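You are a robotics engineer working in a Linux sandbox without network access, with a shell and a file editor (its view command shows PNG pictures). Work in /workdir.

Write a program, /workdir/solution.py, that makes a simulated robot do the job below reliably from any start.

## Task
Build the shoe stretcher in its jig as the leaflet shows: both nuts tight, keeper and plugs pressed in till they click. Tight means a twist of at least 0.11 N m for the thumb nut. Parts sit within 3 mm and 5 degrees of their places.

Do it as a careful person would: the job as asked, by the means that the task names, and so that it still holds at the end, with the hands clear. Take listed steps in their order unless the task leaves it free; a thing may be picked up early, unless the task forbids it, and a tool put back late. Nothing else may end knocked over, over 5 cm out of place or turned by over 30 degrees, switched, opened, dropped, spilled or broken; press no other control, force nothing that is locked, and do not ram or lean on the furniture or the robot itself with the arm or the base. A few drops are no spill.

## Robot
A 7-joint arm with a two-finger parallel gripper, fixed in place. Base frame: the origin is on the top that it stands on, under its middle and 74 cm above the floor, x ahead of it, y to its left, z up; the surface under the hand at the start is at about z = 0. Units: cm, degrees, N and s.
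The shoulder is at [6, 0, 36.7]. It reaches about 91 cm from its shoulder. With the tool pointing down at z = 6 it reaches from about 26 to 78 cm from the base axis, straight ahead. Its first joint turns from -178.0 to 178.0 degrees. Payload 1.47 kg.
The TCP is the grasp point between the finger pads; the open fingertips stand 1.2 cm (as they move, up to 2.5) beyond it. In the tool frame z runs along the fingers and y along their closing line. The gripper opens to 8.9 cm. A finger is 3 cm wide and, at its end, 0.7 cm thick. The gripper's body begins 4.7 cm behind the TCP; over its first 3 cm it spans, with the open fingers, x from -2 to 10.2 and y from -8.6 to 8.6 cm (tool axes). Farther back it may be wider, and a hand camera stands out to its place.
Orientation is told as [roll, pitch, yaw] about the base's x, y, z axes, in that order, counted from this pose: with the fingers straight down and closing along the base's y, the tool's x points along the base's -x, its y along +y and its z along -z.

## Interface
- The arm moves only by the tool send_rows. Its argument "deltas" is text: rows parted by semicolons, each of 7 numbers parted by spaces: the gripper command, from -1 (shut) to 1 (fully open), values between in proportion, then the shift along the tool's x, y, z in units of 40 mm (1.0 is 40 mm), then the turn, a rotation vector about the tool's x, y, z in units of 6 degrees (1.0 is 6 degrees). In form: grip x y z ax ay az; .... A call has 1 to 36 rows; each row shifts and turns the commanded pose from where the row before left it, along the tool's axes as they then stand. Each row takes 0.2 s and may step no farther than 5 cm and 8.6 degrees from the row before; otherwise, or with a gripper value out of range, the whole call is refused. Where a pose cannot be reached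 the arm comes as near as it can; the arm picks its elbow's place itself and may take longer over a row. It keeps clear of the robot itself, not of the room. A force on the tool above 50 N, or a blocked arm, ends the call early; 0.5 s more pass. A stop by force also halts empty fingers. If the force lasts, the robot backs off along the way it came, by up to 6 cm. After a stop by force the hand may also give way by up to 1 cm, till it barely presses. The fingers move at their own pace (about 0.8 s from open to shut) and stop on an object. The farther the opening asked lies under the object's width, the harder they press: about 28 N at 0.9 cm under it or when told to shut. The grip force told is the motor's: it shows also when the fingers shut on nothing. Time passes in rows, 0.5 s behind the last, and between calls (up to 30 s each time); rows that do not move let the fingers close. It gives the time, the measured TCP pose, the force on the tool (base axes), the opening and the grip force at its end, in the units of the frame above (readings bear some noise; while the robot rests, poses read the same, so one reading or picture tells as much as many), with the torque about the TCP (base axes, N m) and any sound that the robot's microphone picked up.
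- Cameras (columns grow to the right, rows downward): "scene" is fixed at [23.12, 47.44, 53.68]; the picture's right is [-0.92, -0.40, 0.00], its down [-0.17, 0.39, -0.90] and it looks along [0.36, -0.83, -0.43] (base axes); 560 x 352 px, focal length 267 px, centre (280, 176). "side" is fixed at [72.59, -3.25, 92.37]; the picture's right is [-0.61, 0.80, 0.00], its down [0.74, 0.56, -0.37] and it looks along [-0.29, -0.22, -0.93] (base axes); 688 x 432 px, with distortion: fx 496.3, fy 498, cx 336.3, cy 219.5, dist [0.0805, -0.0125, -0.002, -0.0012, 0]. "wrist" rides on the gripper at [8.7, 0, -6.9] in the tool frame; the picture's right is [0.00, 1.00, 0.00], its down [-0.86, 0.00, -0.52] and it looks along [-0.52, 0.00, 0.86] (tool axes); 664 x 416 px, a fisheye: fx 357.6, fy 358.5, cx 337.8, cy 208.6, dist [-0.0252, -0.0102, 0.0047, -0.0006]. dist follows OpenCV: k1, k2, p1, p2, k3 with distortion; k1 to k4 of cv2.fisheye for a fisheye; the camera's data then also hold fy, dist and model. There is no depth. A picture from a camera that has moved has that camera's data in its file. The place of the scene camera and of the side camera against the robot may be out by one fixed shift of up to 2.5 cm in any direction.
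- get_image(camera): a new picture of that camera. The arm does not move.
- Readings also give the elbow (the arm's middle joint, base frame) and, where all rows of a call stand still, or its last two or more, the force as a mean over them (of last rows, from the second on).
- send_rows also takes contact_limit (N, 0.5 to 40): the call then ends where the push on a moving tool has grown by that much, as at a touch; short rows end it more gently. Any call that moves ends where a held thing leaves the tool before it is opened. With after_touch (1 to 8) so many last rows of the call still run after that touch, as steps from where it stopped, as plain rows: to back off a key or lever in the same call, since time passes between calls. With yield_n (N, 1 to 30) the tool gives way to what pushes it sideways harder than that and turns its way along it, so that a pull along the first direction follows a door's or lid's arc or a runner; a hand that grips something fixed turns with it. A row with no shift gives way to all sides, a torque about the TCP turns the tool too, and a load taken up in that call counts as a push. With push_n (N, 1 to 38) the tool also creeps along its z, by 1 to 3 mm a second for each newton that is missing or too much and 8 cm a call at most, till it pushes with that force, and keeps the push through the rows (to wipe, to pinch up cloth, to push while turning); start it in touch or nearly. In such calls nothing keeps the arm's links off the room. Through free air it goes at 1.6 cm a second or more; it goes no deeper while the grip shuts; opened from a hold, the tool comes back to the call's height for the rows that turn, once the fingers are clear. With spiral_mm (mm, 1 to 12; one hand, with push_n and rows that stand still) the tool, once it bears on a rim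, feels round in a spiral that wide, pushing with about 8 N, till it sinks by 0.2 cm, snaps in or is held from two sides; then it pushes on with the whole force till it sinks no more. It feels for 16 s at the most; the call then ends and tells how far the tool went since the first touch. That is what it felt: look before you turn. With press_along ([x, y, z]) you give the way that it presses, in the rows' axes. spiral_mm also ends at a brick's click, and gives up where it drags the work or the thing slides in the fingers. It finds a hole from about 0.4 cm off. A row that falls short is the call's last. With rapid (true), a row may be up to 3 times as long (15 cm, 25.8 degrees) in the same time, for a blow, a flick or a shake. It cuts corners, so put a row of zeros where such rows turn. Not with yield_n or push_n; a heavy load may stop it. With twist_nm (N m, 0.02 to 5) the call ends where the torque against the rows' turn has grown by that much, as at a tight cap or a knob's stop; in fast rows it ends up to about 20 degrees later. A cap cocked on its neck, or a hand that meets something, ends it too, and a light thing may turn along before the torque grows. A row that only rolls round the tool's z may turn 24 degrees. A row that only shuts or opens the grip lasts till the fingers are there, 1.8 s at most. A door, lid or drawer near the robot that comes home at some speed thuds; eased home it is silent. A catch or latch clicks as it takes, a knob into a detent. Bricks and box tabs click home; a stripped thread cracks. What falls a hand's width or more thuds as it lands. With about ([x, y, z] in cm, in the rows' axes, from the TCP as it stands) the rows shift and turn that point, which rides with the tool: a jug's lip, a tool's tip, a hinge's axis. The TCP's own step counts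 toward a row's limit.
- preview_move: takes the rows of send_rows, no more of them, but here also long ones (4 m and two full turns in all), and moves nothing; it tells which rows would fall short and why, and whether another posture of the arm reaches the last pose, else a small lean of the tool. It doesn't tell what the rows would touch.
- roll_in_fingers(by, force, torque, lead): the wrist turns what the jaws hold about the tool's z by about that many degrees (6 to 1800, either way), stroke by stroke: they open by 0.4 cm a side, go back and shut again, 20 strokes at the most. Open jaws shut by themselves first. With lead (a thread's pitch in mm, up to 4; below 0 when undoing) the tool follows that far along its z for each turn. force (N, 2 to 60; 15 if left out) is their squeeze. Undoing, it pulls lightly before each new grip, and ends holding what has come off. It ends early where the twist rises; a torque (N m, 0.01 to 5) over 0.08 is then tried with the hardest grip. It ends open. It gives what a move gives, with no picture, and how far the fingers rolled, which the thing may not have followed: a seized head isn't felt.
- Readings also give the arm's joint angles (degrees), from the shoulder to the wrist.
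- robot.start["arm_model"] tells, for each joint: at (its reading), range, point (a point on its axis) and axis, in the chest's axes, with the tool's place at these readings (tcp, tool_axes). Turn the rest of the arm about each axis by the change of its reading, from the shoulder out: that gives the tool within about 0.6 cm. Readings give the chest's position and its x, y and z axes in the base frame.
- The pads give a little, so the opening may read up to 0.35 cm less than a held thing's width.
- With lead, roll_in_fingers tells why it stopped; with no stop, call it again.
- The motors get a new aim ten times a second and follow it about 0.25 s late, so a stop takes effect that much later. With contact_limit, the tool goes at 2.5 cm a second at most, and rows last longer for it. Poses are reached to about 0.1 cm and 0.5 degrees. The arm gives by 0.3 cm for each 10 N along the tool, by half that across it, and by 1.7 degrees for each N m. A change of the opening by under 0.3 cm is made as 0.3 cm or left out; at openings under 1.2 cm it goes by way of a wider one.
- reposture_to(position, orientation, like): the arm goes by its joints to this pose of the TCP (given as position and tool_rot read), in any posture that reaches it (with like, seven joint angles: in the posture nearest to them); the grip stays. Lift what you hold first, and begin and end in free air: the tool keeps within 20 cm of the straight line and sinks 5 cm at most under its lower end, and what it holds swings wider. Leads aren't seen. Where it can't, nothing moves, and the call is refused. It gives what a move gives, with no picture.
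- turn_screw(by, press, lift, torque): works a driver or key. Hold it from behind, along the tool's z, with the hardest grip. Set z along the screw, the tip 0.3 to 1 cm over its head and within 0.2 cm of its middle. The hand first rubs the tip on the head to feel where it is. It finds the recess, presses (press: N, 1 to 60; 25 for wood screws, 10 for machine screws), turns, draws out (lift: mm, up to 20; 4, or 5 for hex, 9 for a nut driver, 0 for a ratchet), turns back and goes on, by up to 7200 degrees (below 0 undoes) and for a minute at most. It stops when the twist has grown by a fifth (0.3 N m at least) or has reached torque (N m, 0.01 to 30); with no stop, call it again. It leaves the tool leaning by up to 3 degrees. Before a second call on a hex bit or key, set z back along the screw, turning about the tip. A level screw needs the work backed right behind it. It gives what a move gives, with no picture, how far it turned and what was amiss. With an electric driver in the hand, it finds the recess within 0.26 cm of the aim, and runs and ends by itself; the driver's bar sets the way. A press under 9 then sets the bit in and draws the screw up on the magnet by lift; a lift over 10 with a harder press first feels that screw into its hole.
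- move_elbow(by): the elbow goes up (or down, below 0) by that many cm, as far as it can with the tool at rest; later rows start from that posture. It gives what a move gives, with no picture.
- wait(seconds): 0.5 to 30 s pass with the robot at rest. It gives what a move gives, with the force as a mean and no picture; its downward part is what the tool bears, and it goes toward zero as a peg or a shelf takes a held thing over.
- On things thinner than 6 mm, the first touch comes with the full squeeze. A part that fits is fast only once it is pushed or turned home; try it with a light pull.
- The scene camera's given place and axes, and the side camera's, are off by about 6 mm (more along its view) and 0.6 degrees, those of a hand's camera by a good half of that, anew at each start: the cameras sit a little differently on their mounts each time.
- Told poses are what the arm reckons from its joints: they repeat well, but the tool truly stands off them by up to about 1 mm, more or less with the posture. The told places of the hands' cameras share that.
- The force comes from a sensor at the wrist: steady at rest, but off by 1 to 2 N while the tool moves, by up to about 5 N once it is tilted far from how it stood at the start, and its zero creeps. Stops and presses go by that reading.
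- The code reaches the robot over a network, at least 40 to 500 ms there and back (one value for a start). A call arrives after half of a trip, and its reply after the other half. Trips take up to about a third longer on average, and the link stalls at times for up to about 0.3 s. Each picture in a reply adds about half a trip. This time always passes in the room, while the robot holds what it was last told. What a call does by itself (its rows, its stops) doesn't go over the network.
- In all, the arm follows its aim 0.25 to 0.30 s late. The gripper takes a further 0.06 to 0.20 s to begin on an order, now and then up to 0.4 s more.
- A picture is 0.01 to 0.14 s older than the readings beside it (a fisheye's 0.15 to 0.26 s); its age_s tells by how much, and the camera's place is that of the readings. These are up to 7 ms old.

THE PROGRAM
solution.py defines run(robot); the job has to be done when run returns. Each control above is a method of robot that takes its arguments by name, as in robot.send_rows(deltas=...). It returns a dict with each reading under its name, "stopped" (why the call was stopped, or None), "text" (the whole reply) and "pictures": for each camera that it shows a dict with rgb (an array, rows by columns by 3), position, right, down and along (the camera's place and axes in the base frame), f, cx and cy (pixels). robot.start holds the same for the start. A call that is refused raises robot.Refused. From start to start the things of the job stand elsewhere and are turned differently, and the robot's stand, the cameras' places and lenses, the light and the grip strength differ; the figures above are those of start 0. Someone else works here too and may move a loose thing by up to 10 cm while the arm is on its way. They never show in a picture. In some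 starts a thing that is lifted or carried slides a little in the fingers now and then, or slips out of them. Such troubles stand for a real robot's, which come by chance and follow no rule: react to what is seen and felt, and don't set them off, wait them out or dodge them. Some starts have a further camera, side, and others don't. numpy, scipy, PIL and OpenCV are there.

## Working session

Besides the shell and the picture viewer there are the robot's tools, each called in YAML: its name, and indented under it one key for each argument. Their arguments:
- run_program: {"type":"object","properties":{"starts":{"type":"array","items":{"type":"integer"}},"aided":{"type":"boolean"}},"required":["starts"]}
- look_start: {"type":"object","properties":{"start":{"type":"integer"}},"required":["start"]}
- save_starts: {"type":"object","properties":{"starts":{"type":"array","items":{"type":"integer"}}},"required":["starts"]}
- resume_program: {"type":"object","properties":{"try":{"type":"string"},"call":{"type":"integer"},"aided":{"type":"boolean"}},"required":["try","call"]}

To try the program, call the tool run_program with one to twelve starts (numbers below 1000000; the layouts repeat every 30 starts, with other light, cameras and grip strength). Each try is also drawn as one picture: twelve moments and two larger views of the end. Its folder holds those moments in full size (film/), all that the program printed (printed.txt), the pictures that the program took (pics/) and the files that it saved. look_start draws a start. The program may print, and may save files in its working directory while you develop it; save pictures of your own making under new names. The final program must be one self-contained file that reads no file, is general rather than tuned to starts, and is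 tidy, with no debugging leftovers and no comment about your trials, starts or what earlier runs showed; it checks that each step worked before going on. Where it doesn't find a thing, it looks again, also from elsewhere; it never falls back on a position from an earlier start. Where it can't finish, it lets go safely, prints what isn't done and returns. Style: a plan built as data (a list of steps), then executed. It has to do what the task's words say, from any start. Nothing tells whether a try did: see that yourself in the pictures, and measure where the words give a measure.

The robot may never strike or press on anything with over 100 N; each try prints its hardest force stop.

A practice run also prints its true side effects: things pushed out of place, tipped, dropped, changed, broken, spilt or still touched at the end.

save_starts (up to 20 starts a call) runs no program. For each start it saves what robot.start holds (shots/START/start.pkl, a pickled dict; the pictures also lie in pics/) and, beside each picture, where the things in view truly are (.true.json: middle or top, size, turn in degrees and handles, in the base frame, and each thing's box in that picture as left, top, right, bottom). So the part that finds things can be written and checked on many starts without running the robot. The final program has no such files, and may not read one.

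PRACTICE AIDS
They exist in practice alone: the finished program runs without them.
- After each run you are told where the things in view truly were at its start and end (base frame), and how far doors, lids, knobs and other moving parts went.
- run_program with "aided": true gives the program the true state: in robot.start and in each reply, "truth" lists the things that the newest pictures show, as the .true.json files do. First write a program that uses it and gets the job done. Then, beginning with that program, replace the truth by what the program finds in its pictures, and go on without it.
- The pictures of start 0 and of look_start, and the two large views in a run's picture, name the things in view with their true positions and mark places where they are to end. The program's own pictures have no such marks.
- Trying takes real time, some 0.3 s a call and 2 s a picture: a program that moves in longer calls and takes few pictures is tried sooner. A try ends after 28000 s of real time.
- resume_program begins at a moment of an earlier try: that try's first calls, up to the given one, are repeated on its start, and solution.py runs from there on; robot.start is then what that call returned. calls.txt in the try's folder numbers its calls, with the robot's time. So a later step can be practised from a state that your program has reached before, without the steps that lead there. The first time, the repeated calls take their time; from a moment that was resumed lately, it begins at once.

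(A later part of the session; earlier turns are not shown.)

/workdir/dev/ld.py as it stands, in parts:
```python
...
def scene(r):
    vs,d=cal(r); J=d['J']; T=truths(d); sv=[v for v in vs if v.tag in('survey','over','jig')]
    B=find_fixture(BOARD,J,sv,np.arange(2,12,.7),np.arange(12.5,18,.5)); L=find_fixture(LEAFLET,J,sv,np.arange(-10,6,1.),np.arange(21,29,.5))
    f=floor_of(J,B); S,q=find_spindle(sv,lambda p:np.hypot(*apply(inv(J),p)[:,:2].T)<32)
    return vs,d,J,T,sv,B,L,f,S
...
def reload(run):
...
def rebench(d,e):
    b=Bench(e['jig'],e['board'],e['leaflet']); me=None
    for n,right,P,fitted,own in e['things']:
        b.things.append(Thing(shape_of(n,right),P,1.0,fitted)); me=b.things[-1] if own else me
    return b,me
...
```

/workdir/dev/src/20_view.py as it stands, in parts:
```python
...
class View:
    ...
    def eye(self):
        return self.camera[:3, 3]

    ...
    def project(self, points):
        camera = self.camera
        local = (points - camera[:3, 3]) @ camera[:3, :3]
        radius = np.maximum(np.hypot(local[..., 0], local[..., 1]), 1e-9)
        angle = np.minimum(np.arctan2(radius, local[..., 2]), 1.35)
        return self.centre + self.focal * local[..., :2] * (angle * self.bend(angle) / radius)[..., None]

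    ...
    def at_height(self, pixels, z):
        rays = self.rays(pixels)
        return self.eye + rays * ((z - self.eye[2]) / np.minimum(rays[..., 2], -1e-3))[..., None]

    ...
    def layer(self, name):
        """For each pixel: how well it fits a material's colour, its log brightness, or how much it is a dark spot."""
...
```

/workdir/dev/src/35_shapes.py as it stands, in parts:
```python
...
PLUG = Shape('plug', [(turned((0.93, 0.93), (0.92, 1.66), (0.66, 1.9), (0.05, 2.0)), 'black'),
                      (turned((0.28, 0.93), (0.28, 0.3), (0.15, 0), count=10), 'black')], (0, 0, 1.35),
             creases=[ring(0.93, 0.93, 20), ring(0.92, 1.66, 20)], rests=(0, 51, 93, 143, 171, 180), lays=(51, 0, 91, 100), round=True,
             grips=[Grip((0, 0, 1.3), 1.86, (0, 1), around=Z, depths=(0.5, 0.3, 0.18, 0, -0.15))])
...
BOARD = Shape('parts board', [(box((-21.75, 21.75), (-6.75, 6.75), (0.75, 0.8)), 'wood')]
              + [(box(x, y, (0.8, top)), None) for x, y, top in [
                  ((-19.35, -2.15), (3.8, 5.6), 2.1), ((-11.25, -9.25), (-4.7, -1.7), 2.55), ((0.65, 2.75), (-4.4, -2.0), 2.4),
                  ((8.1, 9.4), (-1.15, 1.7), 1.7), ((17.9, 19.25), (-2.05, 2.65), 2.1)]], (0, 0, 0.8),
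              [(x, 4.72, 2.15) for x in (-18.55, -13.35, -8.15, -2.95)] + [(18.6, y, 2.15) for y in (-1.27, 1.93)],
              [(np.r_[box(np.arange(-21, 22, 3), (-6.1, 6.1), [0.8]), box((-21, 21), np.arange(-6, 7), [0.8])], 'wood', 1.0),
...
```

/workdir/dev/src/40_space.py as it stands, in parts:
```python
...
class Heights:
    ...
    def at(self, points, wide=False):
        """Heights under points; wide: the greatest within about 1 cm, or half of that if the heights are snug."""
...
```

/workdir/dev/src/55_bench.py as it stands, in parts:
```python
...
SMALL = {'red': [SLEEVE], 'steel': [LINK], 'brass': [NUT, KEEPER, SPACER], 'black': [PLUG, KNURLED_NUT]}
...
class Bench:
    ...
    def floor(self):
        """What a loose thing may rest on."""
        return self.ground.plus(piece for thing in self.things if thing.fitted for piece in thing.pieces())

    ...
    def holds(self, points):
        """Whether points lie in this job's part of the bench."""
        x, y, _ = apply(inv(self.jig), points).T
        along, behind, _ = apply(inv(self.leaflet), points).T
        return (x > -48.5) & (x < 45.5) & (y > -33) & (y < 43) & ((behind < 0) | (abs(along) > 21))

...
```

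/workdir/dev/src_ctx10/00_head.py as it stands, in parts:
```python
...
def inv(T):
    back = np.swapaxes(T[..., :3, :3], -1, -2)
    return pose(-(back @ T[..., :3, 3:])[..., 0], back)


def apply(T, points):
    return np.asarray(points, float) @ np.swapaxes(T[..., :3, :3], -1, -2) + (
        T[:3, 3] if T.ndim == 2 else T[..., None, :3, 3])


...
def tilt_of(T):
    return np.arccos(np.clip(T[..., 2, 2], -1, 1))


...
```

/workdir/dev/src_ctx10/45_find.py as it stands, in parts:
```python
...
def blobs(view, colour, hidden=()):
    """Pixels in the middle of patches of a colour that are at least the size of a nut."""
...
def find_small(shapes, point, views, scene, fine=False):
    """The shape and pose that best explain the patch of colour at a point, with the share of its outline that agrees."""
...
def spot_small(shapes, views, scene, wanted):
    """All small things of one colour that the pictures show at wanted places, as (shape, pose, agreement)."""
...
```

View /workdir/dev/o.png

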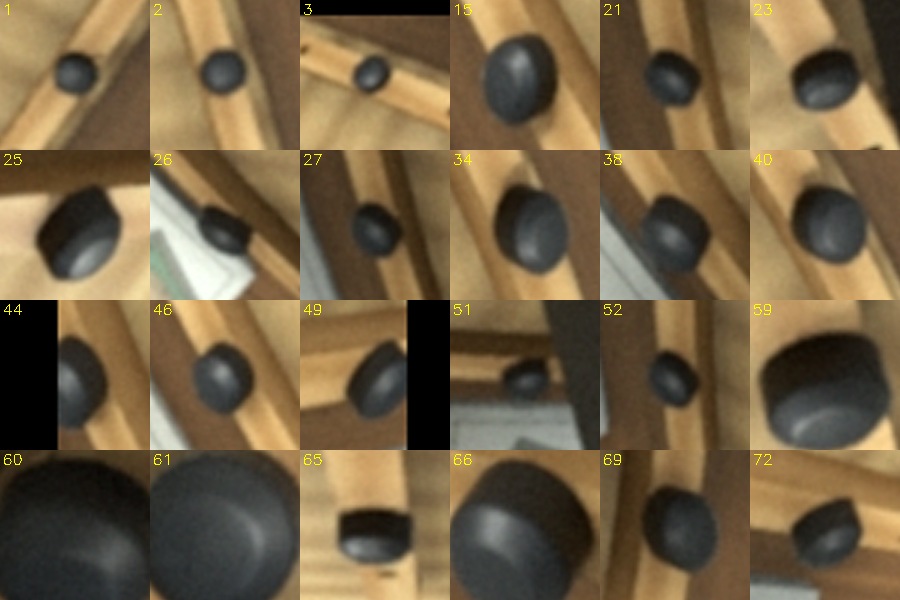

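```bash
cd /workdir/dev; export OMP_NUM_THREADS=1; sed -n 80,100p ld.py; grep -n "plug \[\(-[5-8]\| *-[5-8]\).* \(19\|20\|21\)\." ../runs/033_start84/log.txt | cut -c1-200 | head -20; sed -n 40,50p ../runs/033_start84/log.txt | cut -c1-200; sed -n 150,250p src/45_find.py
```

```text
    b=Bench(e['jig'],e['board'],e['leaflet']); me=None
    for n,right,P,fitted,own in e['things']:
        b.things.append(Thing(shape_of(n,right),P,1.0,fitted)); me=b.things[-1] if own else me
    return b,me
def overlay(v,sh,P,size=(480,320),whole=False):
    pts=apply(P,sh.points); u=v.project(pts); keep=(u>-50).all(1)&(u<v.size+50).all(1)
    im,to=fullcrop(v,pts[keep] if keep.any() else pts,size,25)
    draw(im,to,v,sh,P)
    for h in sh.holes: cv2.polylines(im,[np.int32(16*to(v.project(apply(P,h+ring(.33,0,16)))))],True,(0,255,255),1,cv2.LINE_AA,4)
    return im
def scatter(sets,xr,yr,size=(600,480),gx=10,gy=20):
    im=np.full((size[1],size[0],3),255.)
    for (x,y),col in sets:
        H=np.histogram2d(y,x,bins=(size[1]//3,size[0]//3),range=(yr,xr))[0][::-1]; a=cv2.resize(np.clip(np.log1p(H)/np.log1p(H.max())*1.3,0,1),size,interpolation=cv2.INTER_NEAREST)[...,None]
        im=im*(1-a*(1-np.array(col)/255))
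    im=np.ascontiguousarray(np.uint8(im))
    for x in np.arange(math.ceil(xr[0]/gx)*gx,xr[1],gx): X_=int((x-xr[0])/(xr[1]-xr[0])*size[0]); cv2.line(im,(X_,0),(X_,size[1]),(190,190,190)); cv2.putText(im,'%g'%round(x,2),(X_,size[1]-4),0,.35,(0,0,0))
    for y in np.arange(math.ceil(yr[0]/gy)*gy,yr[1],gy): Y_=size[1]-int((y-yr[0])/(yr[1]-yr[0])*size[1]); cv2.line(im,(0,Y_),(size[0],Y_),(190,190,190)); cv2.putText(im,'%g'%round(y,2),(2,Y_),0,.35,(0,0,0))
    return im
  notice_small + <plug [11.81 22.36  1.94] y120.8 t92.9 s0.64> 
  notice_small + <plug [-19.38  22.23   2.14] y135.0 t143.1 s0.83> 
  notice_small + <knurled nut [42.41 18.48 -0.15] y1.3 t0.0 s0.88> 
  notice_small + <knurled nut [44.45 10.93  0.13] y-5.1 t0.0 s0.83> 
> do  left toe half [call 17, t 38]
  > inspect  <spindle [11.16 -8.48  1.99] y109.8 t8.6 s0.58> [call 17, t 38]
    view 6 q [ 44.   1. -22. 148.  -2.  31.  98.]
    view 7 q [ 39.   5.  -9. 144.   3.  31. -48.]
    notice_small - <plug [6.13 7.99 1.04] y72.1 t93.0 s0.71>
    notice_small + <plug [6.18 8.   0.86] y73.0 t92.9 s0.71>  TRUE bunion plug d[-0.07 -0.07 -0.09] dyaw -78.9 tilt 93
  < inspect True <spindle [11.22 -8.51  2.18] y109.6 t11.2 s0.57> TRUE spreader spindle d[-0.01 -0.01  0.08] dyaw -0.3 tilt 8


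PLUS = cv2.getStructuringElement(cv2.MORPH_CROSS, (3, 3))


class Patches:
    """Square cut-outs of a colour layer round a point, one for each picture and each facing its camera."""

    def __init__(self, views, colour, centre, size, cell, scene, reach=1.6):
        self.centre, self.cell, self.reach, self.count = centre, cell, reach, int((size + reach + 1) / cell)
        steps = np.arange(-self.count, self.count + 1) * cell
        self.cuts = []
        for view in views:
            back = unit(view.eye - centre)
            right = unit(np.cross(back, view.camera[:3, 1]))
            axes = np.c_[right, np.cross(back, right), back]
            plane = centre + np.stack(np.meshgrid(steps, steps), -1) @ axes[:, :2].T
            pixels = view.project(plane)
            known = view.sees(plane) * (1 - view.read(np.float32(view.mask(scene.hidden, 1)), pixels))
            sight = in_sight(scene.heights, plane[::3, ::3] + Z * 0.2, view.eye, size + 0.3)
            known = known * cv2.resize(np.float32(sight), known.shape) ** 2 * 0.9 + 0.1 * known
            if known.mean() > 0.1:
                values = np.float32((2 * view.read(view.layer(colour), pixels) - 1) * known)
                self.cuts.append((values, axes, np.linalg.norm(view.eye - centre)))
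        self.weights = unit([1 / distance for _, _, distance in self.cuts]) ** 2 * cell * cell

    def spots(self, points, axes, distance):
        local = (points - self.centre) @ axes
        return local[..., :2] * (distance / (distance - local[..., 2:])) / self.cell

    def stamps(self, shape, poses, axes, distance, count):
        """Silhouettes of the shape; the holes that face the camera are left out."""
        masks = np.zeros((len(poses), 2 * count + 1, 2 * count + 1), np.float32)
        layers = [(piece, 1.0) for piece, colour in shape.pieces if colour] + [(hole + ring(0.25, 0, 8), 0.0) for hole in shape.holes]
        for piece, value in layers:
            corners = np.int32(16 * (self.spots(apply(poses, piece), axes, distance) + count))
            for mask, hull, T in zip(masks, corners, poses):
                if value or T[:3, 2] @ axes[:, 2] > 0.3:
                    cv2.fillConvexPoly(mask, cv2.convexHull(hull), value, shift=4)
        return [0.5 * (mask + cv2.erode(mask, PLUS)) for mask in masks]

    def gain(self, shape, T):
        """The area of the colour that a pose explains, less the area that it wrongly covers."""
        return sum(weight * (self.stamps(shape, T[None], axes, distance, self.count)[0] * values).sum()
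                   for weight, (values, axes, distance) in zip(self.weights, self.cuts))

    def search(self, shape, rotations, floor):
        """For each rotation: the best pose near the centre that roughly rests on the floor, and its gain."""
        poses = pose(self.centre - rotations @ shape.centre, rotations)
        count = int(shape.size / self.cell) + 2
        shifts = box(*[np.linspace(-self.reach, self.reach, 21)] * 2, np.linspace(-1.6, 1.6, 17))
        gains = np.zeros((len(poses), len(shifts)), np.float32)
        for weight, (values, axes, distance) in zip(self.weights, self.cuts):
            at = np.clip(np.rint(self.spots(self.centre + shifts, axes, distance)).astype(int) + self.count - count,
                         0, 2 * (self.count - count))
            for row, mask in zip(gains, self.stamps(shape, poses, axes, distance, count)):
                row += weight * cv2.matchTemplate(values, mask, cv2.TM_CCORR)[at[:, 1], at[:, 0]]
        points = apply(poses, shape.points)
        feet = points[np.arange(len(poses)), points[..., 2].argmin(1)][:, None] + shifts
        gains -= (self.reach / 1.6) ** 2 * (0.4 * np.maximum(feet[..., 2] - floor.at(self.centre + shifts, True) - 0.2, 0)
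                                            + np.clip(floor.at(feet) - feet[..., 2] - 0.2, 0, 0.6))
        best = gains.argmax(1)
        return shifted(poses, shifts[best]), gains[np.arange(len(poses)), best]


def crosses(faces, points, eye):
    """For each point, whether a convex piece with these faces stands between it and the eye."""
    out, slope = points @ faces[:, :3].T + faces[:, 3] + 0.025, unit(eye - points) @ faces[:, :3].T
    meet = -out / np.where(abs(slope) < 1e-6, 1e-6, slope)
    return np.where(slope < 0, meet, 0).max(1).clip(0) < np.where(slope > 0, meet, 99).min(1)


SLACK = box(*[np.linspace(-0.135, 0.135, 7)] * 2, [0])[:, :2]  # by how much, in cm, the pictures may disagree


def contours(shape, T, views, heights):
    """The length of a pose's visible outlines and creases that the pictures show as edges, less what they don't."""
    total = 0.0
    for view in views:
        rims = [piece[cv2.convexHull(np.float32(view.project(apply(T, piece))), returnPoints=False)[:, 0]] for piece, _ in shape.pieces]
        points, normals = (np.concatenate(part) for part in zip(*(spaced(rim, view.project(apply(T, rim)), 1.0)
                                                                  for rim in rims + shape.creases)))
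        world = apply(T, points)
        shown = view.sees(world) & in_sight(heights, world + Z * 0.12, view.eye, 0.15)
        for faces in shape.faces:
            shown &= ~crosses(faces, points, apply(inv(T), view.eye))
        pixels = view.project(world[shown])
        cells = np.unique(np.rint(pixels / 1.5), axis=0, return_inverse=True, return_counts=True)
        scale = view.scale(T[:3, 3])
        lines = pixels[:, None] + np.arange(-3, 4)[:, None] * normals[shown][:, None]
        values = view.read(view.layer('tones'), lines + scale * SLACK[:, None, None])
        change = np.linalg.norm(values[:, :, 2:] - values[:, :, :-2], axis=3)
        ridge = change[:, :, 2] / np.maximum(change.max(2), 0.12)
        lengths = np.clip(2.5 * ridge - 1.5, -1, 1) @ np.minimum(1, 2 / cells[2][cells[1].ravel()]) / scale
        total += (lengths - 50 * (SLACK ** 2).sum(1)).max()
    return total / len(views)


def attitudes(shape, fine):
    """Rotations in which a thing may lie, and for each whether it is one of its rests on a level floor."""
    tilts = [(tilt, 0) for tilt in shape.rests]
```

```bash
cd /workdir/dev; export OMP_NUM_THREADS=1; grep -n "def blobs" -A22 src/45_find.py; cat > t_x.py <<'E'
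from ld import *
vs,d=reload('033_start84')
P=np.array([21.9,44.5,2.1])
e=[e for e in d['events'] if e['name']=='inspect'][0]
b,_=rebench(d,e)
sc=b.scene('black')
print('floor', sc.floor.at(P), b.holds(P[None]))
for k in (1,2,3,99,100):
    v=vs[k]; bl=blobs(v,'black',sc.hidden); u=v.project(P)
    j=np.linalg.norm(bl-u,axis=1).argmin(); print(k,u,bl[j], v.layer('black')[int(u[1]),int(u[0])])
    rays = v.at_height(bl[j][None,None], np.arange(7.5, 0, -0.15))
    over = rays[..., 2] - sc.floor.at(rays)
    low, open_air = over < 0.75 * PLUG.centre[2] + 0.1, np.minimum.accumulate(over, 1) > -0.3
    near = rays[:, 1:][low[:, 1:] & ~low[:, :-1] & open_air[:, :-1]]
    print(near)
    for p in near:
        s,T,a=find_small(SMALL['black'],p,[v],sc); print(s and s.name, s and apply(T,s.centre), s and np.degrees(tilt_of(T)),a)
s,T,a=find_small(SMALL['black'],P,[vs[1],vs[2],vs[3]],sc); print(s and s.name, s and apply(T,s.centre), s and np.degrees(tilt_of(T)),a)
print(apply(inv(d['board']),P), BOARD.holes)
E
timeout 500 python t_x.py | head -70
```

```text
126:def blobs(view, colour, hidden=()):
127-    """Pixels in the middle of patches of a colour that are at least the size of a nut."""
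128-    scale = view.focal[0] / (1.15 * view.eye[2])
129-    shown = view.layer(colour) * view.clear * (1 - view.mask(hidden, 2))
130-    inside = cv2.distanceTransform(np.uint8(cv2.GaussianBlur(shown, (0, 0), 0.22 * scale) > 0.42), cv2.DIST_L2, 3)
131-    near = cv2.dilate(inside, np.ones((int(1.5 * scale),) * 2, np.uint8)) < 3.2 * scale
132-    return peaks(cv2.GaussianBlur(inside, (0, 0), 0.25 * scale) * near, 0.2 * scale, int(1.4 * scale) | 1)
133-
134-
135-def thinned(points, apart):
136-    """Indices of the points that keep a distance from all earlier ones."""
137-    kept = []
138-    for index, point in enumerate(points):
139-        if not kept or np.linalg.norm(points[kept] - point, axis=1).min() > apart:
140-            kept.append(index)
141-    return kept
142-
143-
144-@dataclass
145-class Scene:
146-    """What a small thing may rest on, what may stand before it, and pieces that could be taken for it."""
147-    floor: Heights
148-    heights: Heights
floor 1.0 [ True]
1 [346.548 381.358] [347. 381.] 0.9770697
[[21.826 44.522  2.1  ]]
plug [21.447 44.067  3.086] 92.97742799910515 0.5543821991656882
2 [418.922 125.482] [419. 124.] 0.97958505
[[21.727 44.563  2.1  ]]
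plug [21.926 44.349  2.295] 92.94474688951631 0.5991573854198685
3 [181.889  19.4  ] [181.  19.] 0.97116613
[[22.54  44.201  3.15 ]
 [21.712 44.506  2.1  ]]
None None None 0.0
None None None 0.0
99 [350.753 379.683] [351. 380.] 0.98532426
[[21.925 44.551  2.1  ]]
plug [21.449 44.325  3.085] 92.91458990195657 0.7266322284468865
100 [420.011 124.908] [420. 124.] 0.98103464
[[21.792 44.532  2.1  ]]
plug [21.964 44.336  2.49 ] 92.9144717331481 0.5962366150677683
plug [21.879 44.401  2.206] 92.98383199153696 0.7210282186242264
[-13.277   4.958   2.116] [[-18.55   4.72   2.15]
 [-13.35   4.72   2.15]
 [ -8.15   4.72   2.15]
 [ -2.95   4.72   2.15]
 [ 18.6   -1.27   2.15]
 [ 18.6    1.93   2.15]]
```

```bash
cd /workdir/dev; export OMP_NUM_THREADS=1; grep -n "plug\|knurled" ../runs/033_start84/log.txt | grep -v "fit \|TRUE.*xx" | sed -n '1,200p' | awk -F'[][]' '{print}' | grep "\[ *-[5-9]\.[0-9]* *\(1[89]\|2[01]\)" | cut -c1-200 | head; cat > t_x.py <<'E'
from ld import *
vs,d=reload('033_start84')
P=np.array([21.9,44.5,2.1])
e=[e for e in d['events'] if e['name']=='inspect'][0]
b,_=rebench(d,e)
sc=b.scene('black')
J=inv(d['jig'])
for ks in ([0,1,2,3,4,5],[99],[100],[98]):
    r=spot_small(SMALL['black'],[vs[k] for k in ks],sc,b.holds)
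    print(ks,[(s.name,apply(J@T,s.centre).round(1).tolist(),round(np.degrees(tilt_of(T))),round(a,2)) for s,T,a in r])
E
timeout 500 python t_x.py | head -70; grep -n "view 99 " -A8 ../runs/033_start84/log.txt | cut -c1-220
```

```text
489:  notice_small + <toe link [-5.21 18.28  2.3 ] y42.0 t0.0 s0.76>  TRUE bunion plug d[ 1.76 -1.76  0.4 ] dyaw 42.1 tilt 0
[0, 1, 2, 3, 4, 5] [('plug', [5.8, 6.7, 1.0], 93, np.float64(0.71)), ('plug', [12.5, 21.2, 1.9], 93, np.float64(0.64)), ('plug', [-18.8, 21.7, 1.1], 143, np.float64(0.83)), ('knurled nut', [42.5, 18.5, 0.5], 0, np.float64(0.88)), ('knurled nut', [44.5, 11.0, 0.8], 0, np.float64(0.83))]
[99] [('plug', [-7.4, 19.9, 3.1], 93, np.float64(0.73))]
[100] [('plug', [-6.9, 19.9, 2.5], 93, np.float64(0.6))]
[98] [('plug', [3.8, 1.0, 2.6], 93, np.float64(0.68))]
501:  view 99 q [  64.   -7.    9.  125.   22.   86. -143.]
502-  view 100 q [  43.    4.   -7.  114.   24.   84. -136.]
503-  view 101 q [  32.   26.  -17.   87.   38.   80. -115.]
504-  view 102 q [ 81.   6.  -5. 142.   0.  57.   0.]
505-  view 103 q [ 53.   2. -27. 155.  27.  54.  18.]
506-  view 104 q [ 85.   4.  10. 144.   9.  55.  14.]
507-  view 105 q [ 88.   6.  14. 141.   4.  56.   9.]
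508-  view 106 q [ 56.   1. -11. 154.   0.  58.  -1.]
509-  view 107 q [ 18. -14. -50. 167.  -2.  55.  18.]
```

```bash
cd /workdir/dev; export OMP_NUM_THREADS=1; sed -n 470,500p ../runs/033_start84/log.txt | cut -c1-200; cat > t_x.py <<'E'
from ld import *
import ld
vs,d=reload('033_start84')
P=np.array([21.9,44.5,2.1])
e=[e for e in d['events'] if e['name']=='inspect'][0]
b,_=rebench(d,e)
sc=b.scene('black')
J=inv(d['jig'])
_fs=ld.find_small
def fs(shapes,point,views,scene,fine=False):
    r=_fs(shapes,point,views,scene,fine)
    if np.linalg.norm(point-P)<4: print('find_small',point,[v.eye.round() for v in views],r[0] and (r[0].name,apply(r[1],r[0].centre),np.degrees(tilt_of(r[1])),r[2]))
    return r
ld.find_small=fs
_un=ld.unsupported
def un(shape,T,floor):
    r=_un(shape,T,floor)
    if np.linalg.norm(T[:3,3]-P)<4: print('   cand',shape.name,apply(T,shape.centre),np.degrees(tilt_of(T)).round(),r)
    return r
ld.unsupported=un
for ks in ([0,1,2,3,4,5],[91],[92],[93],[96],[98]):
    print(ks)
    r=spot_small(SMALL['black'],[vs[k] for k in ks],sc,b.holds)
for ks in ([59,60],[15,34],[25,66]):
    print(ks); fs(SMALL['black'],P,[vs[k] for k in ks],sc,True)
E
timeout 500 python t_x.py | head -90
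```

```text
    #434 send_rows {'contact_limit': 3.0} p[38.94, 27.02, 7.32] q[ 33  25   4 130   7  32  29] F[0.1, 0.5, 1.6] M[-0.06, 0.04, 0.03] w1.83 stopped in row 7: TOUCH 
    touch True [0.14 0.02 1.  ]
    leaned 8 N [0.13 0.04 0.58]
  pushed 15 N clicked False over floor -0.17
  > press  left front plug <plug [9.01 2.55 3.26] y-179.5 t0.3 s0.88> [call 446, t 1276]
    #449 send_rows {'contact_limit': 3.0} p[37.84, 27.05, 7.74] q[ 25  21  12 139 -13  20 -40] F[-0.2, 0.4, -0.1] M[-0.07, 0.0, 0.0] w0.00 stopped in row 12: TOUCH 
    touch True [-0.04  0.03  0.56]
    #452 send_rows {} p[37.89, 27.08, 7.62] q[ 25  22  12 139 -13  19 -40] F[-2.5, -0.7, 10.1] M[-0.11, 0.08, 0.0] w0.00  {'heard': 'snap'}
    pushed 11 N clicked True over floor 0.49
  < press True
  > check  left front plug [call 454, t 1293]
    view 87 q [ 27.  14.  16. 135. -12.  35. -37.]
    view 88 q [ 34.  14.   4. 135.   4.  34.  49.]
    fit toe half (v87, v88) moved [0. 0. 0.] [0. 0. 0.] agreed 0.00 -> [6.71 2.63 1.2 ] y0.2 t0.0 T toe half d[-0.1  -0.01 -0.05] dyaw 0.3 tilt 0
    fit plug (v87, v88) moved [0.14 0.02 0.01] [ 0.97  0.28 -0.67] agreed 0.89 -> [9.02 2.57 3.11] y179.9 t1.0 T bunion plug d[ 0.01  0.02 -0.09] dyaw -136.1 tilt 3
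> do  right front plug [call 459, t 1302]
  view 89 q [ 37.   2.  -8. 118. -32.  71. 117.]
  view 90 q [ 53. -17.  -9. 148.   2.  67.  13.]
  view 91 q [ 77.   6.   8. 115.  35.  59. -99.]
  notice_small + <toe link [-5.21 18.28  2.3 ] y42.0 t0.0 s0.76>  TRUE bunion plug d[ 1.76 -1.76  0.4 ] dyaw 42.1 tilt 0
  view 92 q [ 45.  43. -17.  64.  43.  62. -73.]
  view 93 q [  30.  -20.  -32.  134.    6.   89. -149.]
  notice_small + <plug [-15.3    3.66   1.85] y107.7 t51.0 s0.50>  TRUE heel block d[-2.76  4.35 -1.02] dyaw 106.7 tilt 0
  > inspect  <plug [-15.3    3.66   1.85] y107.7 t51.0 s0.50> [call 469, t 1338]
    #471 reposture_to  p[43.55, 5.13, 36.61] q[   8    3  -10  106   14   97 -153] F[-0.7, 1.5, 0.1] M[-0.18, -0.08, 0.09] w8.87  
    view 94 q [ 60.  20.  12. 136.   1.  50.  10.]
    view 95 q [ 73.  13.  17. 148. -41.  42. -22.]
  < inspect False <plug [-15.3    3.66   1.85] y107.7 t51.0 s0.50> TRUE heel block d[-2.76  4.35 -1.02] dyaw 106.7 tilt 0
  view 96 q [  55.  -10.   -0.  128.   20.   87. -145.]
  view 97 q [  77.  -10.   26.  128.   30.   81. -134.]
  view 98 q [  44.    8.    0.  110.   31.   74. -118.]
[0, 1, 2, 3, 4, 5]
   cand plug [21.841 44.38   2.227] 93.0 [0.    0.623]
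find_small [21.727 44.563  2.1  ] [array([29., 33., 43.]), array([ 4., 33., 43.]), array([54., 33., 43.])] None
find_small [22.54  44.201  3.15 ] [array([29., 33., 43.]), array([ 4., 33., 43.]), array([54., 33., 43.])] None
[91]
   cand plug [21.252 44.691  3.144] 93.0 [0.021 0.   ]
find_small [21.195 44.779  3.15 ] [array([-3., 53., 43.])] ('plug', array([21.252, 44.691,  3.144]), np.float64(92.93626304790357), np.float64(0.8838805878761105))
[92]
find_small [22.86  44.671  3.15 ] [array([61., 52., 43.])] None
find_small [21.854 44.47   2.1  ] [array([61., 52., 43.])] None
[93]
   cand plug [21.68  45.566  1.619] 51.0 [0.    1.244]
find_small [21.867 44.826  2.25 ] [array([29.,  5., 43.])] None
[96]
   cand plug [21.792 44.182  2.896] 93.0 [0. 0.]
find_small [21.931 44.521  2.1  ] [array([14., 29., 43.])] ('plug', array([21.792, 44.182,  2.896]), np.float64(92.96491553199655), np.float64(0.5382579068548725))
[98]
   cand plug [21.891 44.518  1.878] 93.0 [0.    0.764]
find_small [21.864 44.526  2.1  ] [array([29., 42., 43.])] None
[59, 60]
   cand plug [21.871 44.439  2.431] 0.0 [0. 0.]
   cand plug [21.903 44.45   2.341] 180.0 [0.    0.193]
   cand plug [21.96  44.478  2.45 ] 51.0 [0.    0.501]
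   cand plug [21.933 44.399  2.41 ] 51.0 [0.    0.518]
   cand plug [21.927 44.455  2.334] 171.0 [0.   0.29]
   cand plug [21.839 44.41   2.329] 114.0 [0.    0.322]
   cand plug [21.911 44.483  2.299] 93.0 [0.    0.375]
   cand plug [21.88  44.454  2.3  ] 143.0 [0. 0.]
find_small [21.9 44.5  2.1] [array([ 9., 45., 10.]), array([30., 48., 10.])] ('plug', array([21.871, 44.439,  2.431]), np.float64(0.07789095846055984), np.float64(0.8553699608276456))
[15, 34]
   cand plug [21.841 44.42   2.463] 0.0 [0. 0.]
   cand plug [21.825 44.403  2.351] 180.0 [0.    0.184]
   cand plug [21.804 44.376  2.539] 13.0 [0.    0.055]
   cand plug [21.778 44.37   2.414] 93.0 [0.    0.129]
   cand plug [21.735 44.392  2.462] 51.0 [0.    0.489]
   cand plug [21.858 44.371  2.427] 51.0 [0.    0.287]
   cand plug [21.777 44.386  2.391] 96.0 [0.    0.254]
   cand plug [21.813 44.388  2.39 ] 171.0 [0.   0.24]
   cand plug [21.802 44.429  2.372] 143.0 [0.    0.308]
find_small [21.9 44.5  2.1] [array([15., 28., 20.]), array([ 8., 32., 20.])] ('plug', array([21.841, 44.42 ,  2.463]), np.float64(0.11174215545577666), np.float64(0.7872968193940831))
[25, 66]
   cand plug [21.861 44.513  2.396] 0.0 [0.    0.009]
   cand plug [21.882 44.512  2.291] 171.0 [0.    0.176]
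   cand plug [21.869 44.501  2.308] 180.0 [0.    0.226]
   cand plug [21.925 44.491  2.435] 21.0 [0.    0.275]
   cand plug [21.913 44.597  2.411] 51.0 [0.   0.54]
   cand plug [21.965 44.562  2.427] 51.0 [0.    0.524]
   cand plug [21.78  44.516  2.26 ] 93.0 [0.    0.288]
   cand plug [21.874 44.596  2.501] 34.0 [0.   0.27]
   cand plug [21.906 44.466  2.341] 51.0 [0.    0.523]
   cand plug [21.801 44.418  2.334] 116.0 [0.    0.342]
   cand plug [21.858 44.517  2.303] 143.0 [0.    0.459]
find_small [21.9 44.5  2.1] [array([ 5., 56., 12.]), array([17., 35., 10.])] ('plug', array([21.861, 44.513,  2.396]), np.float64(0.08611910394714879), np.float64(0.6640875726354547))
```

```bash
cd /workdir/dev; cat src/80_build.py
```

```text
# ---------------------------------------------------------------- the plan

@dataclass
class Step:
    """One part to fit. `seat` gives its place from the poses of the `carriers`: the jig or earlier steps' parts.

    Heights over the seat: the part meets its guides at `entry` and is safely in them at `caught`.
    The fingers must have room at one of `drops`, the lower the better.
    """
    name: str
    shape: Shape
    carriers: tuple
    seat: callable
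    finish: str
    entry: float
    caught: float
    drops: tuple = (0.0,)


def at(x, y, z):
    return lambda carrier: flat(*apply(carrier, (x, y, z)), yaw_of(carrier))


def spindle_seat(left, right, heel):
    middle = (apply(left, TOES[1].holes[1]) + apply(right, TOES[-1].holes[1])) / 2
    ahead = middle - heel[:3, 3]
    return flat(*middle[:2], POCKET_FLOOR + 3.38, math.atan2(ahead[1], ahead[0])) @ flat(-9.97, 0)


def link_seat(left, right):
    a, b = apply(left, (5.55, -0.5, 2.78)), apply(right, (5.55, 0.5, 2.78))
    return flat(*(a + b) / 2, math.atan2(b[0] - a[0], a[1] - b[1]))


JIG, LEFT, RIGHT, BACK = 'jig', 'left toe half', 'right toe half', 'heel block'
PLAN = [
    Step(LEFT, TOES[1], (JIG,), at(6.75, 2.7, POCKET_FLOOR), 'lay', 0.4, 0.24),
    Step(RIGHT, TOES[-1], (JIG,), at(6.75, -2.7, POCKET_FLOOR), 'lay', 0.4, 0.24),
    Step(BACK, HEEL, (JIG,), at(-12.78, 0, POCKET_FLOOR), 'lay', 0.4, 0.24),
    Step('spindle', SPINDLE, (LEFT, RIGHT, BACK), spindle_seat, 'lay', 2.7, 0.35),
    Step('keeper', KEEPER, (BACK,), at(0.9, 0, 3.72), 'press', 0.95, 0.7, (-0.08, 0.4)),
    Step('toe link', LINK, (LEFT, RIGHT), link_seat, 'lay', 1.55, 0.9, (0.4,)),
    Step('left nut', NUT, (LEFT,), at(5.55, -0.5, 3.18), 'screw', 1.15, 0.75, (0.35,)),
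    Step('right nut', NUT, (RIGHT,), at(5.55, 0.5, 3.18), 'screw', 1.15, 0.75, (0.35,)),
    Step('left instep plug', PLUG, (LEFT,), at(-3.03, -0.49, 3.3), 'press', 0.9, 0.72, (-0.14, 0.35)),
    Step('right instep plug', PLUG, (RIGHT,), at(-3.03, 0.49, 3.3), 'press', 0.9, 0.72, (-0.14, 0.35)),
    Step('left front plug', PLUG, (LEFT,), at(2.17, -0.1, 1.9), 'press', 0.9, 0.72, (-0.14, 0.35)),
    Step('right front plug', PLUG, (RIGHT,), at(2.17, 0.1, 1.9), 'press', 0.9, 0.72, (-0.14, 0.35)),
]
ATTEMPTS = 10
AWKWARD = 9.0  # the cost of a grasp above which a part that lies on its side is first set more upright
TAPS = box(*[np.linspace(-0.48, 0.48, 25)] * 2, [0])
TAP_PUSH, TAP_REACH = 11.0, 0.12
HELD_PUSH, HARDEST_PUSH = 30.0, 44.0
NUT_TORQUE, NUT_LEAD, NUT_TRAVEL = 0.18, 0.75, 0.45
KNOB_DOWN = pose((-5.85, 0, 1.95), turn(Y * rad(-12))) @ flat(5.85, 0)  # from the spindle's seat: its rod just over the heel


def way_in(step, seat):
    """The stations on a part's way down to just over its guides, each as the motion that takes it there from its seat.

    A knob that belongs under the robot's plate comes in low, from the side.
    """
    points = apply(seat, step.shape.points)
    if step.shape is SPINDLE and under_plate(points):
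        low = seat @ KNOB_DOWN @ inv(seat)
        for aside in (shifted(low, side * length * seat[:3, 1]) for length in range(3, 20) for side in (1, -1)):
            if not under_plate(apply(aside, points), 2.5):
                return np.array([shifted(aside, Z * 1.5), aside, low, pose(Z * 1.3)])
    return pose([Z * (step.entry + over) for over in (1.7, 1.0, 0.45)])


# ---------------------------------------------------------------- handling things

def squared(held, grip):
    """A thing's pose in the tool's frame once the jaws have centred it and turned it square to them."""
    if grip.around is None:
        across = held[:3, :3] @ grip.across
        swing = np.cross(across, Y * np.sign(across[1]))
    else:
        around = held[:3, :3] @ grip.around
        swing = np.cross(around, unit(around * (1, 0, 1)))
    centre = apply(held, grip.centre)
    return pose(centre * (1, 0, 1), turn(swing)) @ shifted(held, -centre)


class Handler:
    """Picks things up and sets them down. `held` is the pose of `thing` in the tool's frame."""

    def __init__(self, robot):
        self.hand = Hand(robot)
        self.scout = Scout(self.hand)
        self.thing = self.grasp = self.held = None
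        self.troubled = []

    @property
    def bench(self):
        return self.scout.bench

    def troubles_at(self, thing):
        return sum(np.linalg.norm(thing.middle - point) < 1.5 for point in self.troubled)

    def take(self, thing, grasp):
        hand, shape, self.thing, self.grasp = self.hand, thing.shape, thing, grasp
        hand.travel(shifted(grasp.pick, Z * 3.0), grasp.q_pick, self.bench.heights(), grasp.opening)
        view = hand.look()
        seen, agreed = fit(shape.outlined if tilt_of(thing.pose) > rad(20) else shape, thing.pose, [view],
                           np.r_[0.06, 0.06, 0.02, 0.002, 0.002, 0.005], (0.3, 0.2, 0.12))
        if agreed < 0.3 and not self.troubles_at(thing):
            raise Trouble('the %s is no longer where it was' % shape.name)
        if agreed < 0.62 and shape in (PLUG, NUT, KEEPER) and not thing.doubts:
            thing.doubts, self.thing = (view,), None
            raise Trouble('the %s does not lie as it seemed to' % shape.name)
        if agreed >= 0.3:
            grasp.pick, thing.pose = seen @ inv(thing.pose) @ grasp.pick, seen
        thing.doubts = ()
        hand.follow([shifted(grasp.pick, Z * 1.5)], 1.0)
        if not hand.follow([grasp.pick], 0.5, contact_limit=6) and gap(hand.pose, grasp.pick)[0] > 0.3:
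            raise Trouble('the fingers do not come down round the %s' % shape.name)
        hand.set_opening(0)
        if not -0.55 < hand.opening - grasp.grip.width < 0.25:
            hand.set_opening(grasp.opening)
            raise Trouble('the fingers missed the %s' % shape.name)
        self.held = squared(inv(hand.pose) @ thing.pose, grasp.grip)
        hand.load, hand.gripped = apply(self.held, shape.points), hand.opening
        hand.rise(2.0, 1.0)

    def look_in_hand(self):
        """Measures the held thing, which may have slid in the fingers; gives the picture, with the thing left out."""
        view, shape = self.hand.look(), self.thing.shape.outlined
        T = view.hand @ self.held
        if shape.size > 3.5:
            firm = fit(shape, T, [view], np.r_[0.05, 0.02, 0.05, 0.003, 0.005, 0.003], (0.3, 0.2, 0.12), view.hand[:3, :3])
            slid = fit(shape, T, [view], np.r_[0.25, 0.02, 0.4, 0.003, 0.2, 0.003], (0.9, 0.6, 0.4, 0.3, 0.2, 0.12), view.hand[:3, :3])
            T = slid[0] if slid[1] > firm[1] + 0.1 else firm[0]
        else:
            T, agreed = fit(shape, T, [view], np.r_[0.035, 0.035, 0.15, 0.015, 0.015, 0.003], (0.4, 0.3, 0.2, 0.12))
            if agreed < 0.5 and shape is PLUG and not self.troubles_at(self.thing):
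                raise Trouble('the %s does not sit in the fingers as planned' % shape.name)
        self.held = inv(view.hand) @ T
        self.hand.load = apply(self.held, shape.points)
        view.cover([apply(T, piece) for piece, _ in shape.pieces])
        return view

    def let_go(self, opening):
        self.thing.pose = self.hand.pose @ self.held
        self.hand.set_opening(opening)

    def set_down(self, put, q, opening):
        self.hand.travel(shifted(put, Z * 1.8), q, self.bench.heights(self.thing))
        self.hand.touch(shifted(put, -Z * 0.25), 4)
        self.let_go(opening)
        if abs(put[2, 1]) > 0.6:  # the thing rests on the lower finger
            self.hand.follow([self.hand.aim @ pose(-Z * 3.0)], 0.4)
        self.hand.rise(3.0)

    def aside_grasp(self, thing, heights, next_grasp):
        """A grasp that takes a thing to a lay-by, more upright if it can, and so that `next_grasp` is a good one; or None."""
        chain, now = self.hand.chain, tilt_of(thing.pose)
        as_it_is = min(map(tipped, thing.shape.rests), key=lambda rest: abs(tilt_of(rest) - now) - 0.02 * rest[2] @ thing.pose[2, :3])
        for attitude in [lay for lay in map(tipped, thing.shape.lays) if tilt_of(lay) < now - rad(20)] + [as_it_is]:
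            goals, choices = lay_bys(self.bench, thing, attitude, chain.shoulder), []
            ready = next_grasp and tilt_of(attitude) < rad(60 if thing.shape.size < 3.5 else 10)
            while len(goals) and len(choices) < 7:
                grasp = choose_grasp(chain, heights, thing, goals, rough=True)
                if grasp is None:
                    break
                goal = grasp.put @ inv(grasp.pick) @ thing.pose
                later = getattr(next_grasp(goal), 'cost', 99.0) if ready else 0.0
                choices.append((grasp.cost + later, grasp))
                axis = 2 if thing.shape.round else 0
                goals = goals[(goals[:, :3, axis] @ goal[:3, axis] < 0.95) & (later > 2.0)]
            if choices:
                return min(choices, key=lambda choice: choice[0])[1]
        return None

    def put_aside(self, thing, next_grasp=None, waiting=()):
        """Lays a freshly measured thing on the free table.

        If it can't be taken, it is slid into the open, or its nearest neighbour is laid aside in its stead,
        or else the hand makes do with less room.
        """
        heights = self.bench.heights(thing)
        grasp = self.aside_grasp(thing, heights, next_grasp)
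        if grasp is None:
            if self.nudge(thing):
                return
            apart = {other: other.distance(np.concatenate(thing.pieces())).min() for other in self.bench.movable(thing, *waiting)}
            if min(apart.values(), default=np.inf) < 16:
                other = min(apart, key=apart.get)
                if self.scout.inspect(other):
                    self.put_aside(other, waiting=(thing, *waiting))
                return
            grasp = self.aside_grasp(thing, Heights(cells=heights.cells, snug=True), next_grasp)
        if grasp is None:
            raise Trouble('no way to take the %s' % thing.shape.name)
        self.take(thing, grasp)
        self.set_down(grasp.put, grasp.q_put, grasp.release)

    def nudge(self, thing):
        """Slides a hemmed-in small thing into the open with the shut fingertips; tells whether there is a way to."""
        hand, bench, self.thing = self.hand, self.bench, thing
        push = thing.shape.size < 3.5 and choose_nudge(hand.chain, bench.heights(thing), thing, yaw_of(bench.jig))
        if push:
            tool, q, shift = push
            hand.travel(shifted(tool, Z * 3.0), q, bench.heights(), 0.0)
            if not hand.touch(tool, 6, 0.5) or gap(hand.pose, tool)[0] < 0.3:
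                hand.touch(shifted(hand.aim, shift), 10, 0.5)
            thing.pose = shifted(thing.pose, (hand.pose - tool)[:3, 3] * (1, 1, 0))
            hand.follow([shifted(hand.aim, -0.3 * unit(shift))])
            hand.rise(3.0)
        return bool(push)

    def way_out(self):
        """The pose and posture in which to be rid of the held thing: at a lay-by if the fingers have room, else where it lay."""
        grasp, chain, heights = self.grasp, self.hand.chain, self.bench.heights(self.thing)
        puts = lay_bys(self.bench, self.thing, (grasp.put @ self.held)[:3, :3], chain.shoulder).reshape(-1, 4, 4) @ inv(self.held)
        puts = puts[heights.room(apply(puts, finger_points(grasp.opening))) > 0.05]
        if len(puts):
            q, costs = arm_cost(chain, puts, grasp.grip.width, heights)
            best = np.argmin(costs + lean_cost(puts[:, 2]))
            if np.isfinite(costs[best]):
                return puts[best], q[best]
        return grasp.pick, grasp.q_pick

    def free_hand(self):
        """Sets what the hand holds down on the free table, or else where it is, and lifts the hand."""
        hand = self.hand
        try:
            hand.rise(3.5)
            if hand.gripped:
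                self.set_down(*self.way_out(), self.grasp.opening)
        except Trouble:
            if hand.gripped:
                hand.gripped = 0.0
                hand.touch(shifted(hand.aim, -Z * hand.aim[2, 3]), 4)
                self.let_go(hand.opening + 0.8)
                hand.rise(3.5)

    def recover(self):
        """After a trouble: frees the hand, forgets where the thing in work was, and looks round there and where it happened."""
        places = [self.hand.pose[:3, 3] * (1, 1, 0)]
        self.free_hand()
        bench, thing, self.thing = self.bench, self.thing, None
        if thing and thing in bench.things and not thing.fitted:
            self.troubled.append(thing.middle)
            bench.things.remove(thing)
            places = np.array([thing.middle * (1, 1, 0)] + places)
            for spot in places[thinned(places, 8.0)]:
                views = self.scout.pictures(spot, 2, (30, 36, 43), (25, 15, 35, 45))
                bench.notice_big(views)
                bench.notice_small(views, spot, 12)


# ---------------------------------------------------------------- doing the steps

class Builder(Handler):
    """Carries out the plan's steps. `fitted` holds each step's part from when it is in its guides."""

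    def __init__(self, robot):
        super().__init__(robot)
        self.fitted = {}

    def seat(self, step):
        return step.seat(*(self.bench.jig if name == JIG else self.fitted[name].pose for name in step.carriers))

    def remeasure(self, names, views, shift):
        """Refines the poses of the jig or of wooden parts in their pockets, which may have moved by about `shift`."""
        for name in names:
            if name == JIG:
                self.bench.jig = fit_jig(views, self.bench.jig, (0.2, 0.12))
            else:
                part = self.fitted[name]
                T = fit(self.bench.exposed(part), part.pose, views, shift * np.r_[1, 1, 0.7, 1e-3, 1e-3, 0.06], (0.3, 0.2, 0.12))[0]
                part.pose = flat(*T[:2, 3], POCKET_FLOOR, yaw_of(T))

    def grasp_for(self, step, thing, *ignored):
        heights, seat = self.bench.heights(thing, *ignored), self.seat(step)
        goals, via = equivalents(step.shape, seat), [motion for motion in way_in(step, seat) if tilt_of(motion) > 0.01]
        grasps = [choose_grasp(self.hand.chain, heights, thing, goals, drop=drop, lean=rad(40), via=via) for drop in step.drops]
        return min(filter(None, grasps), key=lambda grasp: grasp.cost + 1.5 * grasp.drop, default=None)

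    def on_seat(self, step, thing):
        return Thing(step.shape, self.seat(step)).distance(thing.middle) < thing.shape.size

    def litter(self, step):
        """Loose parts that are in a step's way: all that lie on the jig while the big parts go in, later those on the seat."""
        return [thing for thing in self.bench.on_jig() if thing.shape is not step.shape and self.troubles_at(thing) < 2
                and (step.shape.size > 3.5 or self.on_seat(step, thing))]

    def prepare(self, step):
        """Clears what is in the way and brings the step's part where it can be taken; gives the part and the grasp."""
        for attempt in range(12):
            litter = self.litter(step)
            if litter:
                if self.scout.inspect(litter[0]) and litter[0] in self.litter(step):
                    self.put_aside(litter[0])
                continue
            thing = self.scout.find(step.shape, lambda things: min(things, key=lambda t: self.troubles_at(t) - 3 * self.on_seat(step, t)))
            if self.troubles_at(thing) % 3 == 2 and thing.shape is not LINK and self.nudge(thing):
                continue
            grasp = self.grasp_for(step, thing)
            if grasp and (grasp.cost < AWKWARD or tilt_of(thing.pose) < rad(60) or attempt > 2):
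                return thing, grasp
            others = self.bench.movable(thing)
            grasp = None if grasp else self.grasp_for(step, thing, *others)
            if grasp:
                points = apply(np.array([grasp.pick, grasp.put]), np.r_[finger_points(grasp.opening), body_points(grasp.opening)])
                other = min(others, key=lambda other: other.distance(points.reshape(-1, 3)).min())
                if self.scout.inspect(other):
                    self.put_aside(other, waiting=(thing,))
            else:
                self.put_aside(thing, lambda goal: self.grasp_for(step, Thing(thing.shape, goal), thing))
        raise Trouble('the %s cannot be got at' % step.name)

    def slide_in(self, step, put):
        """Lowers a big part, and feels round with it if it stops short; tells whether it is in its guides."""
        hand = self.hand
        hand.touch(shifted(put, -Z * 0.25))
        if hand.pose[2, 3] - put[2, 3] > step.caught:
            hand.feel_round()
        return hand.pose[2, 3] - put[2, 3] < step.caught + 0.05

    def tap_in(self, step, put, astray):
        """Pushes a small part down at the likeliest spot round its place, then at the next, till it sinks into its guides.

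        The guides are sought about `astray` off the place.
        """
        hand, touches, ends = self.hand, [], []
        nearby = np.linalg.norm(TAPS[:, None] - TAPS, axis=2) < TAP_REACH + 0.03
        sunk, safe = 0.0, step.caught - 0.1
        for _ in range(12):
            chance = np.exp(-0.5 * ((np.linalg.norm(TAPS, axis=1) - astray) / 0.16) ** 2)
            for end in ends:
                chance[np.linalg.norm((TAPS - end)[:, :2], axis=1) < TAP_REACH] *= 10 if end[2] < sunk else 0.1
            spot = shifted(put, TAPS[(nearby @ chance).argmax()])
            hand.follow([shifted(spot, Z * (max(touches, default=step.entry) + 0.4))], 0.5, contact_limit=8)
            hand.touch(shifted(spot, -Z * 0.25), step=0.15)
            touches.append(hand.pose[2, 3] - put[2, 3])
            if not safe < touches[-1] < step.entry + 0.5:
                return touches[-1] <= safe
            ends.append(hand.bear_down(TAP_PUSH, put[2, 3] + safe)[1] - put[:3, 3])
            sunk = max(np.percentile(touches, 70) - 0.55 * (step.entry - step.caught), safe)
            if ends[-1][2] < sunk or hand.clicked:
                return True
            hand.rise(0.5)
        return False

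    def insert(self, step):
        """Brings the held part into its guides; gives the tool's pose for the part in its seat."""
        hand = self.hand
        start = way_in(step, self.seat(step))[0] @ self.grasp.put
        hand.travel(start, hand.chain.solve(start[None], self.grasp.q_put)[0][0], self.bench.heights(self.thing))
        for astray in (0.0, 0.3, 0.15):
            self.remeasure(step.carriers, [self.look_in_hand()], 0.08)
            seat = self.seat(step)
            put = nearest_like(step.shape, seat, hand.pose @ self.held) @ inv(self.held)
            if gap(put, self.grasp.put)[1] > rad(25):
                raise Trouble('the %s has turned in the fingers' % step.name)
            way = way_in(step, seat) @ put
            hand.follow(way[1:], 0.7, rad(3), contact_limit=8)
            if self.slide_in(step, put) if step.shape.size > 3.5 else self.tap_in(step, put, astray):
                return put
            hand.rise(0.6)
            hand.follow(way[::-1], 1.0, rad(3))
        raise Trouble('the %s does not go into its place' % step.name)

    def place(self, step):
        """Fetches a step's part and leaves it in its guides, pressed in if that is asked and the fingers have room."""
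        self.take(*self.prepare(step))
        put = self.insert(step)
        if step.finish == 'press':
            reached = self.hand.bear_down(HELD_PUSH, put[2, 3] + self.grasp.drop - 0.02)[1]
            off = reached - put[:3, 3]
            if not self.hand.clicked and (off[2] > step.caught or np.linalg.norm(off[:2]) > 0.6):
                raise Trouble('the %s does not enter its holes' % step.name)
        self.let_go(self.grasp.release)
        self.thing.fitted, self.fitted[step.name] = True, self.thing
        self.thing.home = step.finish == 'lay' or step.finish == 'press' and self.hand.clicked
        self.hand.rise(3.0)

    def press(self, step, part):
        """Presses a part that stands in its holes with the shut fingertips; tells whether it is felt to be home."""
        hand, seat = self.hand, self.seat(step)
        top = np.r_[part.middle[:2], seat[2, 3] + step.shape.points[:, 2].max()]
        push, part.presses = choose_push(hand.chain, self.bench.heights(part), top, seat[:3, 1]), part.presses + 1
        if push is None:
            return False
        tool, q = push
        hand.travel(shifted(tool, Z * 2.4), q, self.bench.heights())
        hand.set_opening(0)
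        hand.touch(shifted(tool, -Z * 0.35))
        proud, home = hand.pose[2, 3] - tool[2, 3], False
        if proud < step.entry + 0.05:
            load = hand.bear_down(HARDEST_PUSH, tool[2, 3] - 0.4)[0]
            home = hand.clicked or load > HARDEST_PUSH - 5 and proud < 0.2
        hand.rise(3.0)
        return home

    def screw(self, step, part):
        """Runs a nut that stands on its stud down, and tells whether it is tight."""
        hand, seat, grip = self.hand, self.seat(step), NUT.grips[0]
        height = np.clip(part.middle[2] - 0.5 - seat[2, 3], 0, NUT_TRAVEL)
        point = np.r_[part.middle[:2], seat[2, 3] + 0.2 + tip_depth(grip.width)]
        tools = pose(point, hand_axes(HEADINGS))
        q, costs = arm_cost(hand.chain, tools, grip.width, self.bench.heights())
        best = (costs + abs(q[:, 6])).argmin()
        hand.travel(shifted(tools[best], Z * 3.0), q[best], self.bench.heights(), grip.width + 1.2)
        stops = 0
        for _ in range(7):
            upright = pose(point + Z * height, hand_axes(yaw_of(hand.pose @ pose(rotation=DOWN))))
            hand.follow([upright], 0.5, contact_limit=6)
            rolled, tight = hand.roll(720, NUT_TORQUE, NUT_LEAD)
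            height = max(height - 0.1 * NUT_LEAD * rolled / 360, 0)
            stops = stops + 1 if tight and rolled < 30 else int(tight)
            if stops == 2 or not (rolled or tight):
                break
        hand.rise(3.0)
        hand.unwind()
        return stops == 2

    def in_seat(self, step, like, views):
        """Measures a step's part near its seat: its pose, the seat's, whether it is in its guides, and whether it is down."""
        self.remeasure([name for name in step.carriers if name != JIG], views, 0.15)
        shape, big = step.shape, step.shape.size > 3.5
        seat = nearest_like(shape, self.seat(step), like)
        T, agreed = fit(shape, seat, views, np.r_[0.5, 0.5, 0.5, [0.02 if big else 0.1] * 3])
        off = apply(T, shape.centre) - apply(seat, shape.centre)
        return T, seat, agreed > 0.45 and np.linalg.norm(off[:2]) < 0.3 and gap(T, seat)[1] < rad(4 if big else 12), off[2] < 0.27

    def check(self, step):
        """Looks at a step's part, and raises Trouble unless it is home in its seat."""
        part, views = self.fitted[step.name], []
        for distances, slants in (((18, 22, 27), (35, 25, 45)), ((24, 28, 32), (45, 20, 55))):
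            views += self.scout.pictures(part.middle, 2, np.add(distances, step.shape.size / 2), slants)
            T, seat, guided, down = self.in_seat(step, part.pose, views)
            if guided and down and part.home:
                part.pose = flat(*T[:2, 3], POCKET_FLOOR, yaw_of(T)) if step.shape in LEAST_SCORE else seat
                return
            if guided and not part.home:
                break
        if part.home and step.finish != 'lay' and not guided:
            return
        part.pose, part.home, self.thing = T, False, part
        if not guided or step.finish == 'lay' or part.presses >= 2:
            part.fitted, part.presses = False, 0
            del self.fitted[step.name]
        raise Trouble('the %s is not home' % step.name)

    def adopt(self, step):
        """Looks whether a missing part already stands in its guides; if so, notes it as fitted."""
        seat = self.seat(step)
        views = self.scout.pictures(apply(seat, step.shape.centre), 3, np.add((20, 24, 28), step.shape.size / 2), (35, 25, 45))
        T, _, guided, _ = self.in_seat(step, seat, views)
        if guided:
            self.fitted[step.name] = Thing(step.shape, T, fitted=True, home=step.finish == 'lay')
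            self.bench.things.append(self.fitted[step.name])
        return guided

    def do(self, step):
        try:
            if step.name not in self.fitted:
                self.place(step)
        except Missing:
            if not self.adopt(step):
                raise
        part = self.fitted[step.name]
        if not part.home:
            part.home = {'press': self.press, 'screw': self.screw}[step.finish](step, part)
        self.check(step)

    def persist(self, action):
        """Tries an action until it works; gives the last trouble if it never does."""
        for _ in range(ATTEMPTS):
            try:
                return action()
            except (Trouble, self.hand.robot.Refused) as trouble:
                last = trouble
            with suppress(Trouble, self.hand.robot.Refused):
                self.recover()
        return last


def run(robot):
    builder, left = Builder(robot), list(PLAN)
    trouble = builder.persist(builder.scout.survey)
    while left and not trouble:
        trouble = builder.persist(lambda: builder.do(left[0]))
        left = left if trouble else left[1:]
    builder.free_hand()
    builder.hand.rise(6.0)
    if trouble:
        print('Stopped: %s. Not done: %s.' % (trouble, ', '.join(step.name for step in left)))
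    else:
        print('The shoe stretcher is built.')
```

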